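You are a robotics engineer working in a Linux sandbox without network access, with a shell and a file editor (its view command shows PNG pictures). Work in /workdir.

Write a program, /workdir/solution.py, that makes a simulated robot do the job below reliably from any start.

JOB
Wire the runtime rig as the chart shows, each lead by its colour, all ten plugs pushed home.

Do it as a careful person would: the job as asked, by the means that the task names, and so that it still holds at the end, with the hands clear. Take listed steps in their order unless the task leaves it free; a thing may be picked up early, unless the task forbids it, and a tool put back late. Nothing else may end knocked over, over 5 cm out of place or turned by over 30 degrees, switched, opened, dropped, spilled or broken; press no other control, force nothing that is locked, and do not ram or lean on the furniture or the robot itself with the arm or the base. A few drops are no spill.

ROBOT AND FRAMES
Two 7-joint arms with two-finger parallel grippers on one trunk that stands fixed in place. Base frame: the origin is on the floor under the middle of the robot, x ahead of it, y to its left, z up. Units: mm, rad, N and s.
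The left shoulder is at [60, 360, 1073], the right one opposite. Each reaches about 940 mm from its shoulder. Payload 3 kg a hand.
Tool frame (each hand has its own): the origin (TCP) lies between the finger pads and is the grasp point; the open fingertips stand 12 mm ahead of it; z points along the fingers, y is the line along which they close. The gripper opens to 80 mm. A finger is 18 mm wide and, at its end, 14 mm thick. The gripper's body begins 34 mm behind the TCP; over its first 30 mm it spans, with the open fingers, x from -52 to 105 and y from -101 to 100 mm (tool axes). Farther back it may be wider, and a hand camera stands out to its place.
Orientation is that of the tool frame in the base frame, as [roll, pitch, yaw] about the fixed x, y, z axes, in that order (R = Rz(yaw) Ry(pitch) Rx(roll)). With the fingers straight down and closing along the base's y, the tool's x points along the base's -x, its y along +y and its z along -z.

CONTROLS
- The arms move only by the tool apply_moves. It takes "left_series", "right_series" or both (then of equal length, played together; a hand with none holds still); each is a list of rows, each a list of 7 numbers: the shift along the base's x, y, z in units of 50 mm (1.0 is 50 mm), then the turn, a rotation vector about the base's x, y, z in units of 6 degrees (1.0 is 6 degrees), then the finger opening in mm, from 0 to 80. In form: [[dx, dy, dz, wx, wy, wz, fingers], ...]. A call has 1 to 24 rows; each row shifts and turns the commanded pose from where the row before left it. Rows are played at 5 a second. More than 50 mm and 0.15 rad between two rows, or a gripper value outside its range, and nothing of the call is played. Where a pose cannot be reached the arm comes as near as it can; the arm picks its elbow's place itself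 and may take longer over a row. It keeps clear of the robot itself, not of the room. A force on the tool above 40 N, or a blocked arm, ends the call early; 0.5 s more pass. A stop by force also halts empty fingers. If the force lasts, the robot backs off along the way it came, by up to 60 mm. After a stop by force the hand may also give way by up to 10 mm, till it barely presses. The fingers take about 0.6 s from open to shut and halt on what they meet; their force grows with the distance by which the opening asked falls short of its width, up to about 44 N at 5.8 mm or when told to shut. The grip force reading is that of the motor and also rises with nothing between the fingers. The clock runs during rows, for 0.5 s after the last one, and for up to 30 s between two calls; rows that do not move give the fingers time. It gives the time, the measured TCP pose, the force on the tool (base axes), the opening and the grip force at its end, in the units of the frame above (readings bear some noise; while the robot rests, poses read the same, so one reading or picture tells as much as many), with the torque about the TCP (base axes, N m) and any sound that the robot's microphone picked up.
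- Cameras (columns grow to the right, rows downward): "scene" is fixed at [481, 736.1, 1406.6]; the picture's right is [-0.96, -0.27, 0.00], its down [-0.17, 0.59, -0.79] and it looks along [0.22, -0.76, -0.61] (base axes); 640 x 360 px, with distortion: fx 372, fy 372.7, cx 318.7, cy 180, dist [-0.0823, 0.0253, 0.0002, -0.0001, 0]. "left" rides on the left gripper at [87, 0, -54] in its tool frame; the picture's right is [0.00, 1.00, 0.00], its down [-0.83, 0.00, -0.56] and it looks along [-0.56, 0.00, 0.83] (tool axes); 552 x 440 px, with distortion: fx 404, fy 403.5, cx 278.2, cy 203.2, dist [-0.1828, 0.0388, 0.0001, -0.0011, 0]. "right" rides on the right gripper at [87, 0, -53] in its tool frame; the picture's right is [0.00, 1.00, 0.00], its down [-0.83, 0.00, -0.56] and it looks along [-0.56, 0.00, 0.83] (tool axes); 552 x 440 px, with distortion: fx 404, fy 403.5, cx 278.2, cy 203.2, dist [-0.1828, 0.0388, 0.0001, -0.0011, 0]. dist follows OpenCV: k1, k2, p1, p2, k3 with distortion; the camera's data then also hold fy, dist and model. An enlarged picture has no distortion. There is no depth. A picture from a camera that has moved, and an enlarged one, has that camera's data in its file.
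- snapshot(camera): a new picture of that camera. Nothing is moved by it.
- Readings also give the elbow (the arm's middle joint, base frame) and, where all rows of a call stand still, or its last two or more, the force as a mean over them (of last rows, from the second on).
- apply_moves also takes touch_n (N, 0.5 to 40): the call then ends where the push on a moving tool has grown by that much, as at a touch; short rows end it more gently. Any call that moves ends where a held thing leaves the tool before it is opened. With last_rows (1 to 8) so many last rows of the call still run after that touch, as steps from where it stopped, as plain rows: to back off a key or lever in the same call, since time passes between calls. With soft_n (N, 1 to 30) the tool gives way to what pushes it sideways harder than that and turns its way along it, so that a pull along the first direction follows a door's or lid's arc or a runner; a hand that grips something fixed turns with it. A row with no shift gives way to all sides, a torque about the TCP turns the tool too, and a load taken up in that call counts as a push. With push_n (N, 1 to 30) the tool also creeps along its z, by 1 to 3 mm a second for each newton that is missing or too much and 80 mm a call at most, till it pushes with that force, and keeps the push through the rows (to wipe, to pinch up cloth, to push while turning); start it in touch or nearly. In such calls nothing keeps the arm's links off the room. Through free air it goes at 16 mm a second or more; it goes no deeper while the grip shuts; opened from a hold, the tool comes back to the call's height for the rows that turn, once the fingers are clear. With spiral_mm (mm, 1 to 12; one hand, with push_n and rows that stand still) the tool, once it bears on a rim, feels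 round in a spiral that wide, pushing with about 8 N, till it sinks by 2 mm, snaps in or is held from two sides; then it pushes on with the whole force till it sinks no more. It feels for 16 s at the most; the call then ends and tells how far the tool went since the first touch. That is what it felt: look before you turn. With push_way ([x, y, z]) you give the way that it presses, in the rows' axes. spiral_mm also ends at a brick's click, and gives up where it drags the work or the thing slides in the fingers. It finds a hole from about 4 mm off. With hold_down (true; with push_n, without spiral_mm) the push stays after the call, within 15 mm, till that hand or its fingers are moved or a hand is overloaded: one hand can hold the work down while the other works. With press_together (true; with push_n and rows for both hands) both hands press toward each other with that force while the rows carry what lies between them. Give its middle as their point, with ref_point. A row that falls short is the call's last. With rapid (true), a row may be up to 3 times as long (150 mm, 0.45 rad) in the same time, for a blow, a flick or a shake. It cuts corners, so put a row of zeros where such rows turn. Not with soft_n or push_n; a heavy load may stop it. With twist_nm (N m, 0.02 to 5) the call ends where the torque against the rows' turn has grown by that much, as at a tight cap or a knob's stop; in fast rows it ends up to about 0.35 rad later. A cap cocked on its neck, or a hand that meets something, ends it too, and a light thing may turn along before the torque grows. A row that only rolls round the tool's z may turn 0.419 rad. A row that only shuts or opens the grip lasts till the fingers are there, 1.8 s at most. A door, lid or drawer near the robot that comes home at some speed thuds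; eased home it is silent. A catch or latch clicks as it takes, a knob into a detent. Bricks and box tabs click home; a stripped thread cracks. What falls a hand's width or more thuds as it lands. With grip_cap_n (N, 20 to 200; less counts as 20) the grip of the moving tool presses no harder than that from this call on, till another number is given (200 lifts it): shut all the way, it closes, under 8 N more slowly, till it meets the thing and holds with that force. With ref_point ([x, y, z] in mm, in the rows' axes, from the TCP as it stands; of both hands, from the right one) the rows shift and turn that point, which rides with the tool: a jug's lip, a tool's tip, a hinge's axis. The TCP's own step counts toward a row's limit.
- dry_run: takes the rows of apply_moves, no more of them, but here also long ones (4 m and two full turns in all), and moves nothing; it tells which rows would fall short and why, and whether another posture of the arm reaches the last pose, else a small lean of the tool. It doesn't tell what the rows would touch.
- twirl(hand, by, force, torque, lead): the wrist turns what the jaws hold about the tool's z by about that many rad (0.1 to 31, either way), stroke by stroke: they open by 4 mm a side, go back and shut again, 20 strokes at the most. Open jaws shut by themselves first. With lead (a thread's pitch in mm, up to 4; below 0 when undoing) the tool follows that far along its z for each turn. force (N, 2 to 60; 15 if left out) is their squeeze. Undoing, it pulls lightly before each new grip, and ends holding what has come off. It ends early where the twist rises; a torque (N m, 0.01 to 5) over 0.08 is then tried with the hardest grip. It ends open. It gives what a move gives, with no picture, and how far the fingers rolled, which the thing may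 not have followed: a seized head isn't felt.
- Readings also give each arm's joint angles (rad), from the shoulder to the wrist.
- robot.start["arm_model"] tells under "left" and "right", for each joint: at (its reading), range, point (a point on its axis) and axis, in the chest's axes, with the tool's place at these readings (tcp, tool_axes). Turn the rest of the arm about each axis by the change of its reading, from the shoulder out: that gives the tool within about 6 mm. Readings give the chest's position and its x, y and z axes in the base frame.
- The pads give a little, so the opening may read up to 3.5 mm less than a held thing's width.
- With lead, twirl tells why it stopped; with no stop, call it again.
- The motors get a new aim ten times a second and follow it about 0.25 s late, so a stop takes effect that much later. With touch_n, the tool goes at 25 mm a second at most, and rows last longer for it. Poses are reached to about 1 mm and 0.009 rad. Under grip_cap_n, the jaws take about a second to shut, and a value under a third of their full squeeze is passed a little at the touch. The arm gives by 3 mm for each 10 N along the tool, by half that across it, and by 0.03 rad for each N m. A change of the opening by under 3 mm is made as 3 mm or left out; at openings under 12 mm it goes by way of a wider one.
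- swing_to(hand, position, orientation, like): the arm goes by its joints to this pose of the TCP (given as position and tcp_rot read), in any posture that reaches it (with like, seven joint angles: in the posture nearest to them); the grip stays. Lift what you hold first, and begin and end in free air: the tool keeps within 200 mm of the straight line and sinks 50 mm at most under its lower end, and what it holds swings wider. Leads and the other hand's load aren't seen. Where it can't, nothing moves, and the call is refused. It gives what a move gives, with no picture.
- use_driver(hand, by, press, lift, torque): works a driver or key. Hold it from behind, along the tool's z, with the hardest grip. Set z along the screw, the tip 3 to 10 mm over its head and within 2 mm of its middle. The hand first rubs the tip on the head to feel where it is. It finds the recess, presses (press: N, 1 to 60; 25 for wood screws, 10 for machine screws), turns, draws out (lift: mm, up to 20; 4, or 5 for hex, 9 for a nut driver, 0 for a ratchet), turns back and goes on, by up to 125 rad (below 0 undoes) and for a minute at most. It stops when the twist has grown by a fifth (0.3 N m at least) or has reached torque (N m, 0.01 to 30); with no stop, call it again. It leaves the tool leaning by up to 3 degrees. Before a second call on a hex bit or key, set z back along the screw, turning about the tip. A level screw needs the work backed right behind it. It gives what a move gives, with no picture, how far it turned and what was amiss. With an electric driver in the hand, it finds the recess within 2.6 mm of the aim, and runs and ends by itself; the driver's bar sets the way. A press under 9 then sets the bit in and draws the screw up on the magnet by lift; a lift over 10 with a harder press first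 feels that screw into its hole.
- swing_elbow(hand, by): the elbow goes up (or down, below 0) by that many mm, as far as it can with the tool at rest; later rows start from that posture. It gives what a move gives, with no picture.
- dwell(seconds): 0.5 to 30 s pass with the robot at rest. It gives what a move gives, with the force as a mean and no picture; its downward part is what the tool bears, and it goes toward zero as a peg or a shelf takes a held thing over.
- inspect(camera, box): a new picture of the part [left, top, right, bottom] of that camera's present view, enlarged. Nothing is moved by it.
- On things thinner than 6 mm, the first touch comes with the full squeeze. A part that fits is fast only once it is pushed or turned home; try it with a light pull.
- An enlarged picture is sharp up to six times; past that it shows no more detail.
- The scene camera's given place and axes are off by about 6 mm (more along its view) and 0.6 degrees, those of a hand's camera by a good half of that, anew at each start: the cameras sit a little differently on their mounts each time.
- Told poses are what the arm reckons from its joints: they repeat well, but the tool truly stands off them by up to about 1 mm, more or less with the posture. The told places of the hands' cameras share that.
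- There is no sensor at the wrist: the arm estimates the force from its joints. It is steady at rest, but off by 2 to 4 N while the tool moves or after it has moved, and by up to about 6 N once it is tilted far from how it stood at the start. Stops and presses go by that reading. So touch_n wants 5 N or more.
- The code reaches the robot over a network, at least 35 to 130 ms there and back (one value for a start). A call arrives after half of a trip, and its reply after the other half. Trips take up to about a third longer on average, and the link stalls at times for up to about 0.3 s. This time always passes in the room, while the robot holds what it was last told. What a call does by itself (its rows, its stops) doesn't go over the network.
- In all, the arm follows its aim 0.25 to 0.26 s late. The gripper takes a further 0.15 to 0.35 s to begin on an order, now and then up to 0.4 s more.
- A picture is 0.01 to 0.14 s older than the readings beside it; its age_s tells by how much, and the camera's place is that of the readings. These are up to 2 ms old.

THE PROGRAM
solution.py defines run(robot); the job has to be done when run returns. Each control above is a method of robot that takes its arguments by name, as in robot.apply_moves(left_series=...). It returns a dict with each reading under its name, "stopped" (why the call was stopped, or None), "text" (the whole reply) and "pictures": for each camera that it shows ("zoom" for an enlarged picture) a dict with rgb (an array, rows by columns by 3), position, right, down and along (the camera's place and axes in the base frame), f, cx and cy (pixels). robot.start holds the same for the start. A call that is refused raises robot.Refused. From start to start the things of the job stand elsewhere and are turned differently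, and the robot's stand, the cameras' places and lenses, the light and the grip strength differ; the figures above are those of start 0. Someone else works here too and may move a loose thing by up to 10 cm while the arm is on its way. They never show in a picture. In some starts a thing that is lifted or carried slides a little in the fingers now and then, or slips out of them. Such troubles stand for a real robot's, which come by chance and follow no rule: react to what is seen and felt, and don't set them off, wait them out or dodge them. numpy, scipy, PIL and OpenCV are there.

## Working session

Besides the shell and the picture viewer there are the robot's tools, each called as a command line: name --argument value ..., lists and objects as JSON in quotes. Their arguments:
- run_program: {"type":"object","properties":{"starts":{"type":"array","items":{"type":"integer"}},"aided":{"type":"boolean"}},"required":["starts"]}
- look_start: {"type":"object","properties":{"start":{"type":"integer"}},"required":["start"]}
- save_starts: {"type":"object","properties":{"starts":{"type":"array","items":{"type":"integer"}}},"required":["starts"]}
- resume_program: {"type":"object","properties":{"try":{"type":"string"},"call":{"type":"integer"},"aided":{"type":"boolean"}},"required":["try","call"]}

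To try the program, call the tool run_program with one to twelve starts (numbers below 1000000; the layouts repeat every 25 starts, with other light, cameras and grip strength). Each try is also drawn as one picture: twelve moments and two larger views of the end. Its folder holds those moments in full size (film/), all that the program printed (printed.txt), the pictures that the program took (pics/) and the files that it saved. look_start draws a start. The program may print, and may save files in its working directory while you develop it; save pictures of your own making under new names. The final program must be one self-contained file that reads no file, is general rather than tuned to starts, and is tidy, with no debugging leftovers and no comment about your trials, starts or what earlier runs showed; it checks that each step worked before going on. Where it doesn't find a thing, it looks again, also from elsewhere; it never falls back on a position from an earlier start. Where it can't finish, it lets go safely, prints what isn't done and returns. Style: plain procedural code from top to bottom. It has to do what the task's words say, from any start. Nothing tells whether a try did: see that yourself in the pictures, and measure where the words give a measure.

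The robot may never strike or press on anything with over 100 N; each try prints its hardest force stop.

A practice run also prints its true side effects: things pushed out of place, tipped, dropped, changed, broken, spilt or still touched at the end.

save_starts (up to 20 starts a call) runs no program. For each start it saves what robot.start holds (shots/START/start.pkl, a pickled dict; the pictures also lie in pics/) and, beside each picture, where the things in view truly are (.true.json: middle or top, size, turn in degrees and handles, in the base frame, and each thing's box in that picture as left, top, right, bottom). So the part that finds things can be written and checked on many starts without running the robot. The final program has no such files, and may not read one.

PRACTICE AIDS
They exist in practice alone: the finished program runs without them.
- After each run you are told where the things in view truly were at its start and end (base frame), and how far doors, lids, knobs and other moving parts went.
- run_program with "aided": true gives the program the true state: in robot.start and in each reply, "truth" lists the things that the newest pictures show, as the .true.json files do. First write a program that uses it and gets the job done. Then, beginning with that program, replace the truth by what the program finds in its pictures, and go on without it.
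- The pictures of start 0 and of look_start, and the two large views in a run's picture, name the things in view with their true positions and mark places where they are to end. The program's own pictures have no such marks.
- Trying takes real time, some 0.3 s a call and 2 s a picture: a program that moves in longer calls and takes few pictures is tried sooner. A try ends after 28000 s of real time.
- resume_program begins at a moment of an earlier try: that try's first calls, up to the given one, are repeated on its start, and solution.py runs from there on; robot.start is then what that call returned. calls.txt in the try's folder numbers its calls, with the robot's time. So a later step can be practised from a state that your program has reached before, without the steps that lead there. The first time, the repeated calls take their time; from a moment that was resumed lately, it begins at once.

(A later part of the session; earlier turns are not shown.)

```bash
cd /workdir; cut -c1-250 runs/011_start5/log.txt | head -150
```

```text
[2] faces {'supply': ((0.9207425117492676), ([728.5, 286.1,   0.1])), 'driver': ((0.8990881443023682), ([725.9, 115.2,   0. ]))}
[4] faces {'sphere': ((0.8069544434547424), ([740.8, -68.7,  -0. ])), 'logger': ((0.9381741285324097), ([ 741.4, -230.7,    0. ]))}
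[14] calibrated 34 0.7253530083303872 {'left': ([-0.6,  0.3,  4. , -0. , -0. ,  0. ]), 'right': ([-2.3,  0.5, -5.3,  0. ,  0. ,  0. ])} {'supply': ([731.5, 284.5,   0.1]), 'driver': ([728.1, 114.5,   0. ]), 'sphere': ([741.3, -66.6,   0. ]), 'logger'
[16] seek red 303 [(([617.9, 273.1, -22.6]), (0.89)), (([643.5, 333.7, -22.4]), (0.88))] [([643.1, 333.4, 746. , -23. ,  90. ]), ([618.1, 272.4, 746. , -23. ,  90. ])]
[16] plan red ('driver', 'IN +') [617.9 273.1 -22.6] {'tilt': 0.77, 'back': 23.0, 'roll': 0.0, 'skew': 0.0, 'opening': 20.0, 'hand': 'left', 'cost': 1.37}
[20] close [(([616.9, 271.9, -22.3]), (0.94))] [([643.1, 333.4, 746. , -23. ,  90. ]), ([618.1, 272.4, 746. , -23. ,  90. ])]
[22] down [-0.1 -0.4  0. ] [1.2, -0.3, 2.4] None
[23] shut 10.8 [1.2, -0.2, 2.3]
[28] shoulder [23.3 -1.2 -9.1] expected [ 23.    0.  -10.1] true [([ 23.5,   0.1, -10.3])]
[28] socket ('driver', 'IN +') [727.7 167.1 780.5] [728.  113.2   0.3] [([727., 114.,   0.])] [-0.408, 0.789, 0.71, 2.059, -2.3, 0.604, -0.997]
[31]    push -1.7 F -0.1 [ 0.1 -0.7  1.6] [-15.7   0.2   0.3] False None
[32]    push 0.5 F 4.4 [-4.4 -1.1  3.8] [-13.5  -0.3   0.9] False None
[33]    push 2.5 F 3.3 [-3.3 -3.4  3.7] [-11.5  -0.4   0.6] False None
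[34]    push 3.2 F 4.3 [-4.3 -0.5  2.4] [-10.8  -0.3   0.8] False None
[35]    push 4.3 F 7.6 [-7.6  1.   3.2] [-9.7 -0.3  0.6] False None
[36]    push 6.3 F 6.0 [-6.  -0.8  2.6] [-7.7 -0.5  0.6] False None
[37]    push 7.8 F 10.0 [-10.    0.7   1.8] [-6.2 -0.2  0.7] False None
[38]    push 7.8 F 15.4 [-15.4   1.6   1.9] [-6.2 -0.2  0.8] False None
[39]    push 9.5 F 15.8 [-15.8   1.1   5.7] [-4.5 -0.7  1. ] False None
[40]    push 10.7 F 17.5 [-17.5   0.    4.5] [-3.3 -0.6  1.3] False None
[41]    push 12.7 F 17.8 [-17.8   2.    8.9] [-1.3 -0.6  1.3] False None
[42]    push 13.8 F 20.5 [-20.5   2.6   8.6] [-0.2 -0.1  1.3] False None
[43]    push 16.6 F 20.8 [-20.8   2.1   7.3] [2.5 0.3 1.1] False None
[44]    push 19.3 F 19.8 [-19.8   3.4   8.5] [5.2 0.6 1.4] False None
[45]    push 20.4 F 20.4 [-20.4   4.6   8.3] [6.3 0.7 1.1] False None
[46]    push 24.0 F 12.2 [-12.2   0.6   5.4] [9.9 0.7 1.1] True None
[48] PLUGGED red ('driver', 'IN +') 95.3
[50] seek red 334 [(([644.3, 322.2,  46.7]), (0.9))] [([644.3, 322.3, 746. ,  47. ,  90. ]), ([721., 169., 782.,  -1.,  91.])]
[50] plan red ('supply', 'OUT +') [644.3 322.2  46.7] {'tilt': 0.77, 'back': 23.0, 'roll': 0.0, 'skew': 0.0, 'opening': 26.0, 'hand': 'left', 'cost': 1.44}
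[53] close [] [([644.3, 322.3, 746. ,  47. ,  90. ]), ([721., 169., 782.,  -1.,  91.])]
[55] seek red 334 [(([644.6, 322.2,  46.4]), (0.9))] [([644.3, 322.3, 746. ,  47. ,  90. ]), ([721., 169., 782.,  -1.,  91.])]
[55] plan red ('supply', 'OUT +') [644.6 322.2  46.4] {'tilt': 0.77, 'back': 23.0, 'roll': 0.0, 'skew': 0.0, 'opening': 26.0, 'hand': 'left', 'cost': 1.48}
[58] close [] [([644.3, 322.3, 746. ,  47. ,  90. ]), ([721., 169., 782.,  -1.,  91.])]
[60] seek red 334 [(([644.3, 322. ,  46.6]), (0.89))] [([644.3, 322.3, 746. ,  47. ,  90. ]), ([721., 169., 782.,  -1.,  91.])]
[60] plan red ('supply', 'OUT +') [644.3 322.   46.6] {'tilt': 0.77, 'back': 23.0, 'roll': 0.0, 'skew': 0.0, 'opening': 26.0, 'hand': 'left', 'cost': 1.46}
[63] close [] [([644.3, 322.3, 746. ,  47. ,  90. ]), ([721., 169., 782.,  -1.,  91.])]
[65] seek black 132 [(([634.9, 100. , -11.6]), (0.8))] [([648. , 163.2, 746. , -12. ,  90. ]), ([635. ,  99.2, 746. , -12. ,  90. ])]
[67] seek black 242 [(([634.9, 100. , -11.6]), (0.8))] [([648. , 163.2, 746. , -12. ,  90. ]), ([635. ,  99.2, 746. , -12. ,  90. ])]
[69] seek black 22 [(([634.9, 100. , -11.6]), (0.8))] [([648. , 163.2, 746. , -12. ,  90. ]), ([635. ,  99.2, 746. , -12. ,  90. ])]
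[69] plan black ('driver', 'IN -') [634.9 100.  -11.6] {'tilt': 0.77, 'back': 23.0, 'roll': 0.0, 'skew': 0.0, 'opening': 20.0, 'hand': 'left', 'cost': 3.14}
[72] close [(([633.7,  98.4, -11.7]), (0.9))] [([648. , 163.2, 746. , -12. ,  90. ]), ([635. ,  99.2, 746. , -12. ,  90. ])]
[74] down [-0.2 -0.6  0. ] [-0.5, 1.4, 0.3] None
[75] shut 10.8 [-0.6, 1.2, 0.4]
[80] shoulder [23.3 -1.2 -8.3] expected [ 23.    0.  -10.1] true [([24.1, -0.3, -9.9])]
[80] socket ('driver', 'IN -') None [728.  113.2   0.3] [([734. , 115.1,  -2. ])] [-0.279, 0.817, 0.696, 2.0, -2.21, 0.649, -1.014]
[85] seek black 100 [(([659.9, 112.1,   3.9]), (0.8)), (([651.6, 164.9,  -1.6]), (0.74))] [([651. , 165.1, 746. ,  -3. ,  90. ]), ([659. , 111.9, 746. ,   4. ,  90. ])]
[85] plan black ('driver', 'IN -') [659.9 112.1   3.9] {'tilt': 0.77, 'back': 23.0, 'roll': 0.0, 'skew': 0.0, 'opening': 20.0, 'hand': 'left', 'cost': 2.05}
[88] close [(([658.8, 110.9,   4. ]), (0.89))] [([651. , 165.1, 746. ,  -3. ,  90. ]), ([659. , 111.9, 746. ,   4. ,  90. ])]
[90] down [-0.3 -0.3  0.5] [0.6, -0.8, 2.3] None
[91] shut 10.8 [0.7, -1.0, 2.3]
[96] shoulder [23.1 -1.6 -7.4] expected [ 23.    0.  -10.1] true [([ 24.2,  -1. , -10. ])]
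[96] socket ('driver', 'IN -') None [728.  113.2   0.3] [([734. , 115.1,  -2. ])] [-0.274, 0.81, 0.689, 2.002, -2.208, 0.644, -1.007]
[101] seek black 165 [(([659.5, 113.3,   4.9]), (0.72))] [([651., 165., 746.,  -2.,  90.]), ([659. , 111.9, 746. ,   4. ,  90. ])]
[103] seek black 275 [(([659.5, 113.3,   4.9]), (0.72))] [([651., 165., 746.,  -2.,  90.]), ([659. , 111.9, 746. ,   4. ,  90. ])]
[105] seek black 55 [(([659.5, 113.3,   4.9]), (0.72)), (([650.5, 165. ,  -1.1]), (0.67))] [([651., 165., 746.,  -2.,  90.]), ([659. , 111.9, 746. ,   4. ,  90. ])]
[105] plan black ('driver', 'IN -') [659.5 113.3   4.9] {'tilt': 0.77, 'back': 23.0, 'roll': 0.0, 'skew': 0.0, 'opening': 20.0, 'hand': 'left', 'cost': 1.95}
[108] close [(([658.2, 111.6,   5.1]), (0.89))] [([651., 165., 746.,  -2.,  90.]), ([659. , 111.9, 746. ,   4. ,  90. ])]
[110] down [ 0.3  0.2 -0.1] [0.3, 0.1, 0.6] None
[111] shut 10.8 [-0.2, 0.3, -0.2]
[116] shoulder [23.2 -1.2 -8.7] expected [ 23.    0.  -10.1] true [([24.1, -0.4, -9.7])]
[116] socket ('driver', 'IN -') None [728.  113.2   0.3] [([734. , 115.1,  -2. ])] [-0.272, 0.81, 0.689, 2.0, -2.203, 0.646, -1.016]
[121] seek black 165 [(([659.4, 113.2,   4.4]), (0.69))] [([651., 165., 746.,  -2.,  90.]), ([659. , 111.9, 746. ,   4. ,  90. ])]
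[123] seek black 275 [(([659.4, 113.2,   4.4]), (0.69))] [([651., 165., 746.,  -2.,  90.]), ([659. , 111.9, 746. ,   4. ,  90. ])]
[125] seek black 55 [(([659.4, 113.2,   4.4]), (0.69)), (([650.9, 165.1,  -0.8]), (0.69))] [([651., 165., 746.,  -2.,  90.]), ([659. , 111.9, 746. ,   4. ,  90. ])]
[125] plan black ('driver', 'IN -') [659.4 113.2   4.4] {'tilt': 0.77, 'back': 23.0, 'roll': 0.0, 'skew': 0.0, 'opening': 20.0, 'hand': 'left', 'cost': 2.03}
[128] close [(([658.8, 111.4,   4.6]), (0.89))] [([651., 165., 746.,  -2.,  90.]), ([659. , 111.9, 746. ,   4. ,  90. ])]
[130] down [-0.  -0.7  0.8] [0.7, 1.1, 0.8] None
[131] shut 10.8 [0.6, 1.4, 0.3]
[136] shoulder [22.7 -1.1 -8.5] expected [ 23.    0.  -10.1] true [([23.6, -0.1, -9.1])]
[136] socket ('driver', 'IN -') None [728.  113.2   0.3] [([734. , 115.1,  -2. ])] [-0.267, 0.808, 0.686, 1.998, -2.194, 0.648, -1.019]
[141] seek yellow 24 [(([607.8,  56.9,  14.7]), (0.89)), (([624.7,  -6.6,  14.6]), (0.89))] [([607.9,  56.5, 746. ,  15. ,  90. ]), ([623.9,  -7.5, 746. ,  15. ,  90. ])]
[141] plan yellow ('sphere', 'LED') [624.7  -6.6  14.6] {'tilt': 0.77, 'back': 23.0, 'roll': 0.0, 'skew': 0.0, 'opening': 20.0, 'hand': 'right', 'cost': 1.24}
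[145] close [(([623.5,  -7.7,  15.1]), (0.81))] [([607.9,  56.5, 746. ,  15. ,  90. ]), ([623.9,  -7.5, 746. ,  15. ,  90. ])]
[147] down [ 0.5 -0.3  0.2] [-1.8, -3.5, 4.0] None
[148] shut 10.6 [-2.0, -3.6, 4.0]
[153] shoulder [22.6 -0.4 -9.3] expected [ 23.    0.  -10.1] true [([24.3,  0.1, -9.9])]
[153] socket ('sphere', 'LED') [740.2 -13.5 780.5] [740.4 -67.4   0.2] [([740., -67.,   0.])] [-0.065, 0.929, 0.675, 1.784, -2.039, 0.709, -1.129]
[156]    push -0.7 F 0.3 [-0.3 -2.1 -0.8] [-8.7 -0.2  0.8] False None
[157]    push 1.0 F 1.9 [-1.9 -2.4 -1.1] [-7.  -0.   0.6] False None
[158]    push 2.5 F 4.1 [-4.1 -3.3 -0.2] [-5.5 -0.   0.7] False None
[159]    push 3.3 F 6.3 [-6.3 -4.5  0.9] [-4.7 -0.   0.9] False None
[160]    push 4.2 F 9.1 [-9.1 -3.9  0.6] [-3.8 -0.2  0.8] False None
[161]    push 6.6 F 8.0 [-8.  -5.5  1.1] [-1.4 -0.   0.9] False None
[162]    push 8.1 F 9.9 [-9.9 -4.9  1.2] [ 0.1 -0.3  0.9] True None
[164] PLUGGED yellow ('sphere', 'LED') 272.3
[167] seek yellow 57 [(([620.9,  79.9,  50.8]), (0.9))] [([620.3,  80.6, 746. ,  51. ,  90. ]), ([727., -13., 781.,   0.,  92.])]
[167] plan yellow ('driver', 'LED OUT') [620.9  79.9  50.8] {'tilt': 0.77, 'back': 23.0, 'roll': 0.0, 'skew': 0.0, 'opening': 20.0, 'hand': 'left', 'cost': 2.8}
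[170] close [(([621.1,  79.8,  51.4]), (0.83))] [([620.3,  80.6, 746. ,  51. ,  90. ]), ([727., -13., 781.,   0.,  92.])]
[172] down [-0.1 -0.3  0.3] [1.0, 1.1, 1.8] None
[173] shut 11.2 [0.5, 1.8, 1.4]
[178] shoulder [23.4 -1.1 -8.8] expected [ 23.    0.  -10.1] true [([23.7,  0.2, -9.7]), ([ 84.5, -72. ,  -9.7])]
[178] socket ('driver', 'LED OUT') [732.9  60.6 780.5] [732.5 114.6   0.4] [([734. , 115.1,  -2. ])] [-0.143, 0.855, 0.665, 1.899, -2.1, 0.67, -1.063]
[181]    push -1.7 F 0.6 [-0.6 -1.9 -1.4] [-9.7 -0.9  0.6] False None
[182]    push 0.0 F 1.9 [-1.9 -1.   0.3] [-8.  -0.5  0.9] False None
[183]    push 1.7 F 5.8 [-5.8 -0.3  0.6] [-6.3 -0.9  0.8] False None
[184]    push 2.3 F 8.2 [-8.2  0.1  0.3] [-5.7 -0.5  1. ] False None
[185]    push 2.8 F 12.3 [-12.3   0.7   0.3] [-5.2 -0.5  0.9] False None
[186]    push 4.4 F 13.0 [-13.    0.5   0.2] [-3.6 -1.5  0.6] False None
[187]    push 5.7 F 13.4 [-13.4  -0.8   1.9] [-2.3 -2.1 -0.2] False None
[188]    push 7.4 F 12.5 [-12.5  -1.4   2.7] [-0.6 -2.3  0.3] False None
[189]    push 8.9 F 11.9 [-11.9  -3.4   3.4] [ 0.9 -2.9  0.1] False None
[190]    push 11.7 F 14.9 [-14.9  -2.6   4.1] [ 3.7 -3.6  0.4] False None
[191]    push 12.9 F 12.7 [-12.7  -2.8   2.7] [ 4.9 -3.6  0.1] False None
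[192]    push 12.9 F 17.6 [-17.6  -1.4   3.9] [ 4.9 -3.6  0.1] False None
[193]    push 13.5 F 22.8 [-22.8   0.    3.3] [ 5.5 -3.7  0. ] False None
[194]    push 13.8 F 27.1 [-27.1   2.1   2.7] [ 5.8 -3.8 -0.3] False None
[195]    push 14.4 F 28.8 [-28.8   2.2   1.9] [ 6.4 -4.  -0.5] False None
[196]    push 16.2 F 30.7 [-30.7   1.6   0.8] [ 8.2 -4.  -0.8] False None
[197]    push 18.0 F 29.5 [-29.5   3.    0.1] [10.  -4.1 -0.8] False None
[198] !! STOP apply_moves stopped in row 1 (left hand): the force on the tool passed its limit at 40 N (the readings are from after the stop); the commanded pose is now the measured one
[198]    push 23.9 F -0.8 [ 0.8 -4.3  0.3] [15.9 -3.6  0.6] True stopped in row 1 (left hand): the force on the tool passed its limit at 40 N (the readings are from after the stop); the commanded pose is now the measured one
[200] PLUGGED yellow ('driver', 'LED OUT') 313.6
[203] seek white -108 [(([ 649.3, -139.9,   13.6]), (0.73)), (([633.4, -75.8,  13.9]), (0.71))] [([632., -76., 746.,  14.,  90.]), ([ 648., -140.,  746.,   14.,   90.])]
[203] plan white ('logger', 'CH 2') [ 649.3 -139.9   13.6] {'tilt': 0.77, 'back': 23.0, 'roll': 0.0, 'skew': 0.0, 'opening': 20.0, 'hand': 'right', 'cost': 1.33}
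[206] close [(([ 646.9, -140.6,   14.1]), (0.7))] [([632., -76., 746.,  14.,  90.]), ([ 648., -140.,  746.,   14.,   90.])]
[208] down [ 0.1 -0.  -0.6] [-2.1, -1.3, 2.9] None
[209] shut 9.7 [-2.0, -1.4, 2.8]
[214] shoulder [22.3  0.1 -9.3] expected [ 23.    0.  -10.6] true [([ 24.3,   0.5, -10.6])]
[214] socket ('logger', 'CH 2') [ 740.3 -260.2  780.5] [ 740.3 -232.2    0.2] [([ 740., -232.,    0.])] [-0.194, 0.658, 0.312, 1.988, -2.555, 0.311, -0.66]
[217]    push -1.7 F 2.5 [-2.5 -0.2  0.3] [-13.7  -0.    0. ] False None
[218]    push -1.7 F 7.0 [-7.  -1.6  1.3] [-13.7   0.1   0. ] False None
[219]    push -1.6 F 12.4 [-12.4  -1.5   1.9] [-13.6   0.1   0. ] False None
[220] !! STOP apply_moves stopped in row 2 (right hand): it sank and bears again, or is held from two sides; the commanded pose is now the measured one
[220]    spiral [-3.2 -0.7  1.5] ['chest axes: [[1.0, 0.0, 0.0], [0.0, 1.0, 0.0], [0.0, 0.0, 1.0]]', 'stops so far: 1, the hardest at 40 N', 'stopped in row 2 (right hand): it sank and bears again, or is held from two sides; the commanded pose is now
[221]    push 8.8 F 4.2 [-4.2  0.5  1.6] [-3.2 -0.7  1.6] False None
[222]    push 9.2 F 9.0 [-9.  -1.2  2.2] [-2.8 -0.7  1.6] False None
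[223]    push 10.7 F 7.9 [-7.9 -0.2  2.4] [-1.3 -0.7  1.7] True None
[225] PLUGGED white ('logger', 'CH 2') 347.1
[227] seek white -76 [(([636.5, -82.6,  58.5]), (0.7))] [([635., -81., 746.,  59.,  90.]), ([ 726., -260.,  782.,    1.,   91.])]
[227] plan white ('sphere', 'TEMP') [636.5 -82.6  58.5] {'tilt': 0.77, 'back': 23.0, 'roll': 0.0, 'skew': 0.0, 'opening': 26.0, 'hand': 'right', 'cost': 1.36}
[230] close [(([635.4, -83.4,  58.8]), (0.81))] [([635., -81., 746.,  59.,  90.]), ([ 726., -260.,  782.,    1.,   91.])]
[232] down [0.2 0.5 0. ] [-0.9, -2.2, 0.8] None
[233] shut 10.1 [-0.6, -2.3, 1.0]
[238] shoulder [ 21.8   0.6 -15.5] expected [ 23.    0.  -10.6] true [([ 23.6,   1. , -10.9]), ([  74.7, -138.9,   -8.8])]
[238] socket ('sphere', 'TEMP') [ 740.  -121.3  780.5] [739.8 -67.4   0.2] [([740., -67.,   0.])] [-0.08, 0.742, 0.454, 1.936, -2.189, 0.489, -0.925]
[241]    push -1.7 F 3.0 [-3.  -2.1  1.2] [-13.7   0.4   0.2] False None
[242]    push -1.6 F 7.7 [-7.7 -2.6  2.1] [-13.6   0.7   0.2] False None
[243]    push -1.6 F 12.6 [-12.6  -3.3   2.7] [-13.6   1.    0.1] False None
[244] !! STOP apply_moves stopped in row 2 (right hand): it sank and bears again, or is held from two sides; the commanded pose is now the measured one
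[244]    spiral [-4.  -0.  -2.9] ['chest axes: [[1.0, 0.0, 0.0], [0.0, 1.0, 0.0], [0.0, 0.0, 1.0]]', 'stops so far: 1, the hardest at 40 N', 'stopped in row 2 (right hand): it sank and bears again, or is held from two sides; the commanded pose is now
[245]    push 8.1 F 5.0 [-5.  -0.7  0.8] [-3.9  0.1 -2.8] False None
[246]    push 8.2 F 10.3 [-10.3  -1.7   1.8] [-3.8  0.1 -2.8] False None
[247]    push 9.2 F 13.1 [-13.1  -1.9   2.5] [-2.8  0.4 -2.8] False None
[248]    push 11.4 F 13.5 [-13.5  -1.8   3.1] [-0.6  0.5 -3. ] False None
[249]    push 13.3 F 14.6 [-14.6  -1.8   4.2] [ 1.3  0.3 -3.2] True None
[251] PLUGGED white ('sphere', 'TEMP') 383.5
[253] seek green -267 [(([ 646. , -297.3,  -28.8]), (0.87)), (([ 678. , -239.9,  -28.8]), (0.86))] [([ 678., -240.,  746.,  -29.,   90.]), ([ 645., -298.,  746.,  -29.,   90.])]
[253] plan green ('sphere', 'LUX') [ 678.  -239.9  -28.8] {'tilt': 0.77, 'back': 23.0, 'roll': 0.0, 'skew': 0.0, 'opening': 26.0, 'hand': 'right', 'cost': 5.53}
[256] close [(([ 676.7, -239.5,  -29.3]), (0.92))] [([ 678., -240.,  746.,  -29.,   90.]), ([ 645., -298.,  746.,  -29.,   90.])]
[258] down [ 1.3 -0.1  4.3] [0.5, -1.2, 6.2] stopped in row 3 (right hand): the force on the tool changed by as much as was asked; the commanded pose now lies on the row's line, as far along as the tool got
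```

View /workdir/runs/011_start5/film.png

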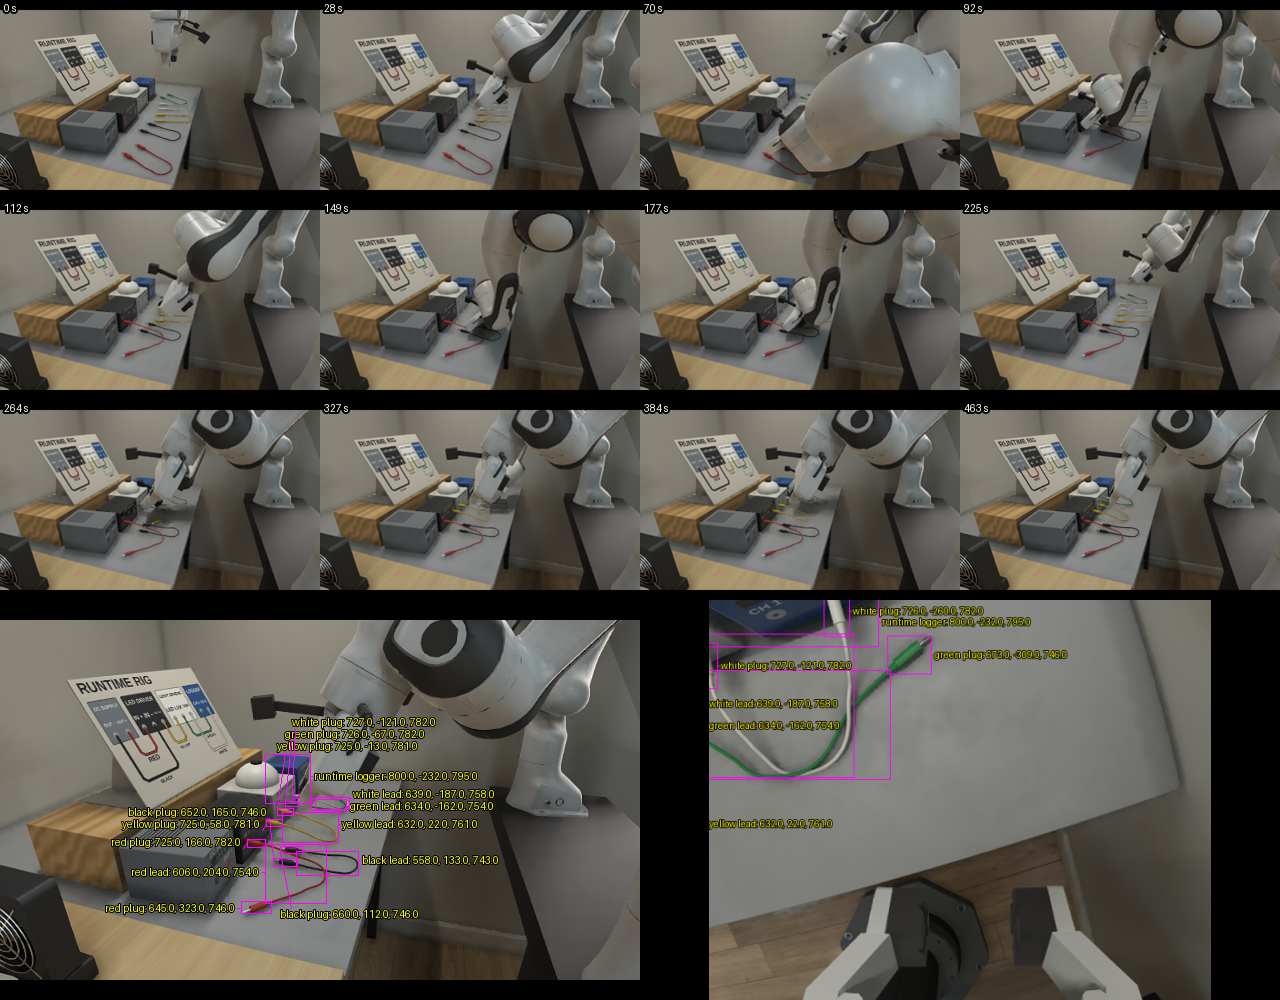

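```bash
cd /workdir && cat build.sh && wc -l src/*.py foot/*.py && cat src/0_head.py src/a_kin.py
```

```text
#!/bin/bash
# build.sh [footer]: concatenate src/*.py (+ a development footer) into solution.py
cd /workdir; cat src/*.py > solution.py; if [ -n "$1" ]; then cat "$@" >> solution.py; fi; python3 -m py_compile solution.py; wc -l solution.py
   64 src/0_head.py
   60 src/a_kin.py
  142 src/b_arm.py
   55 src/b_cam.py
  125 src/c_box.py
  107 src/d_plug.py
   81 src/e_survey.py
  123 src/f_grip.py
  103 src/g_insert.py
   57 src/h_main.py
   39 foot/dev.py
   22 foot/survey.py
  978 total
"""Wire the runtime rig as its chart shows: five leads, ten plugs, each pushed home."""
import cv2
import numpy as np
from scipy.optimize import least_squares, minimize
from scipy.spatial.transform import Rotation

# Lengths are in mm, angles in rad, forces in N.
UP = np.array([0.0, 0.0, 1.0])
TABLE_Z = 740.0
SOCKET_Z = TABLE_Z + 40.5

# The chart: each lead's two sockets, the left one first.
WIRING = {
    "red": (("supply", "OUT +"), ("driver", "IN +")),
    "black": (("supply", "OUT -"), ("driver", "IN -")),
    "yellow": (("driver", "LED OUT"), ("sphere", "LED")),
    "green": (("sphere", "LUX"), ("logger", "CH 1")),
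    "white": (("sphere", "TEMP"), ("logger", "CH 2")),
}

# Instruments: size (width, depth, height), colours, the title's width, and for each socket
# its place to the right of the face's middle, its kind and its label's width.
BOXES = {
    "supply": dict(size=(125, 170, 110), paint=(100, 103, 110), ink=(190, 190, 185), title=86, display=True,
                   sockets={"OUT -": (-28, "black", 37), "OUT +": (28, "red", 40)}),
    "driver": dict(size=(165, 120, 95), paint=(38, 38, 40), ink=(190, 190, 185), title=95, display=False,
                   sockets={"IN +": (-54, "red", 26), "IN -": (0, "black", 22), "LED OUT": (54, "barrel", 42)}),
    "sphere": dict(size=(165, 160, 95), paint=(180, 180, 175), ink=(15, 15, 15), title=113, display=False,
                   sockets={"LED": (-54, "barrel", 28), "LUX": (0, "jack", 28), "TEMP": (54, "jack", 39)}),
    "logger": dict(size=(125, 120, 110), paint=(30, 62, 125), ink=(190, 190, 185), title=66, display=True,
                   sockets={"CH 1": (-28, "jack", 31), "CH 2": (28, "jack", 31)}),
}
# Sockets as rings from the outside in: (radius, colour).
SOCKET_RINGS = {
    "red": ((10.0, (170, 38, 32)), (3.2, (130, 130, 130)), (2.4, (20, 20, 20))),
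    "black": ((10.0, (28, 28, 28)), (3.2, (130, 130, 130)), (2.4, (20, 20, 20))),
    "barrel": ((10.0, (150, 150, 150)), (4.0, (130, 130, 130)), (3.2, (20, 20, 20))),
    "jack": ((10.0, (150, 150, 150)), (3.0, (130, 130, 130)), (2.2, (20, 20, 20))),
}

# Plugs: a round body with a tapered boot behind it; (body radius, pin radius, pin length).
BODY = 30.0
BOOT = 12.0
PLUGS = {"red": (6.0, 2.0, 14.0), "black": (6.0, 2.0, 14.0), "yellow": (6.0, 2.75, 8.0),
         "green": (5.5, 1.75, 12.0), "white": (5.5, 1.75, 12.0)}
# Colours as the logarithm of their ratio to the bench top's colour.
TINTS = {"red": (0.15, -0.8, -0.9), "black": (-0.92, -0.92, -0.92), "yellow": (0.32, 0.13, -0.98),
         "green": (-0.85, -0.1, -0.6), "white": (0.28, 0.28, 0.27),
         "bench": (0.0, 0.0, 0.0), "shadow": (-0.35, -0.35, -0.35)}

HANDS = {"left": ("supply", "driver"), "right": ("sphere", "logger")}
PLUG_LIKENESS = 0.52
FACE_LIKENESS = 0.7
OPENING = 26.0
HOVER = 45.0
CARRY_Z = 815.0
STAND_OFF = 40.0
TILT = np.radians(44)
EASY_POSTURE = np.array([-0.4, 0.9, 0.8, 2.05, -1.9, 0.65, -1.35])
DOME_RADIUS = 60.0
ARM_RADIUS = 85.0
WALL_BEYOND_LOGGER = 285.0


# ---------------------------------------------------------------- geometry and arm postures

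def turn(axis, angle):
    x, y, z = axis
    k = np.array([[0, -z, y], [z, 0, -x], [-y, x, 0]])
    return np.eye(3) + np.sin(angle) * k + (1 - np.cos(angle)) * k @ k


def heading(yaw):
    return np.array([np.cos(yaw), np.sin(yaw), 0.0])


def wrap(angle):
    return (angle + np.pi) % (2 * np.pi) - np.pi


def grip_axes(yaw, tilt=TILT, roll=0.0):
    """Tool axes with the fingers leaning forward by tilt and the camera on the far side."""
    return turn(UP, yaw) @ turn([1, 0, 0], roll) @ turn([0, 1, 0], -tilt) @ np.diag([1.0, -1.0, -1.0])


def arm_chain(cell, hand, q):
    """Tool position and axes, and the joints' points and axes, at the joint angles q."""
    model = cell["arms"][hand]
    rot, shift = np.eye(3), cell["chest"].copy()
    points, axes = np.zeros((7, 3)), np.zeros((7, 3))
    for i in range(7):
        points[i] = rot @ model["point"][i] + shift
        axes[i] = rot @ model["axis"][i]
        rot = rot @ turn(model["axis"][i], q[i] - model["at"][i])
        shift = points[i] - rot @ model["point"][i]
    return rot @ model["tcp"] + shift, rot @ model["tool_axes"].T, points, axes


def posture(cell, hand, pos, rot):
    """Joint angles for a tool pose that keep off the joint limits and the wall, or None."""
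    low, high = cell["arms"][hand]["range"].T
    q = EASY_POSTURE.copy()
    for _ in range(60):
        at, axes_now, points, axes = arm_chain(cell, hand, q)
        miss = np.r_[(pos - at) / 300, Rotation.from_matrix(rot @ axes_now.T).as_rotvec()]
        jacobian = np.vstack([np.cross(axes, at - points).T / 300, axes.T])
        under, over = np.exp(np.minimum((low - q) / 0.15, 1)), np.exp(np.minimum((q - high) / 0.15, 1))
        slope = 0.02 * (q - EASY_POSTURE) + 2 * (over - under)
        curve = np.diag(0.05 + 2 * (under + over) / 0.15)
        gaps = points[:, 1] - cell["wall"] - ARM_RADIUS
        for joint in (3, 5, 6):
            lever = np.zeros(7)
            lever[:joint] = np.cross(axes[:joint], points[joint] - points[:joint])[:, 1] / 15
            weight = 0.3 * np.exp(min(-gaps[joint] / 15, 1))
            slope -= weight * lever
            curve += weight * np.outer(lever, lever)
        step = np.linalg.solve(curve + 1e4 * jacobian.T @ jacobian, 1e4 * jacobian.T @ miss - slope)
        q += step * min(1.0, 0.25 / max(np.abs(step).max(), 1e-9))
        if np.abs(step).max() < 5e-3:
            break
    fit = np.abs(miss).max() < 0.01 and np.minimum(q - low, high - q).min() > 0.1 and gaps[3:].min() > 0
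    return q if fit else None
```

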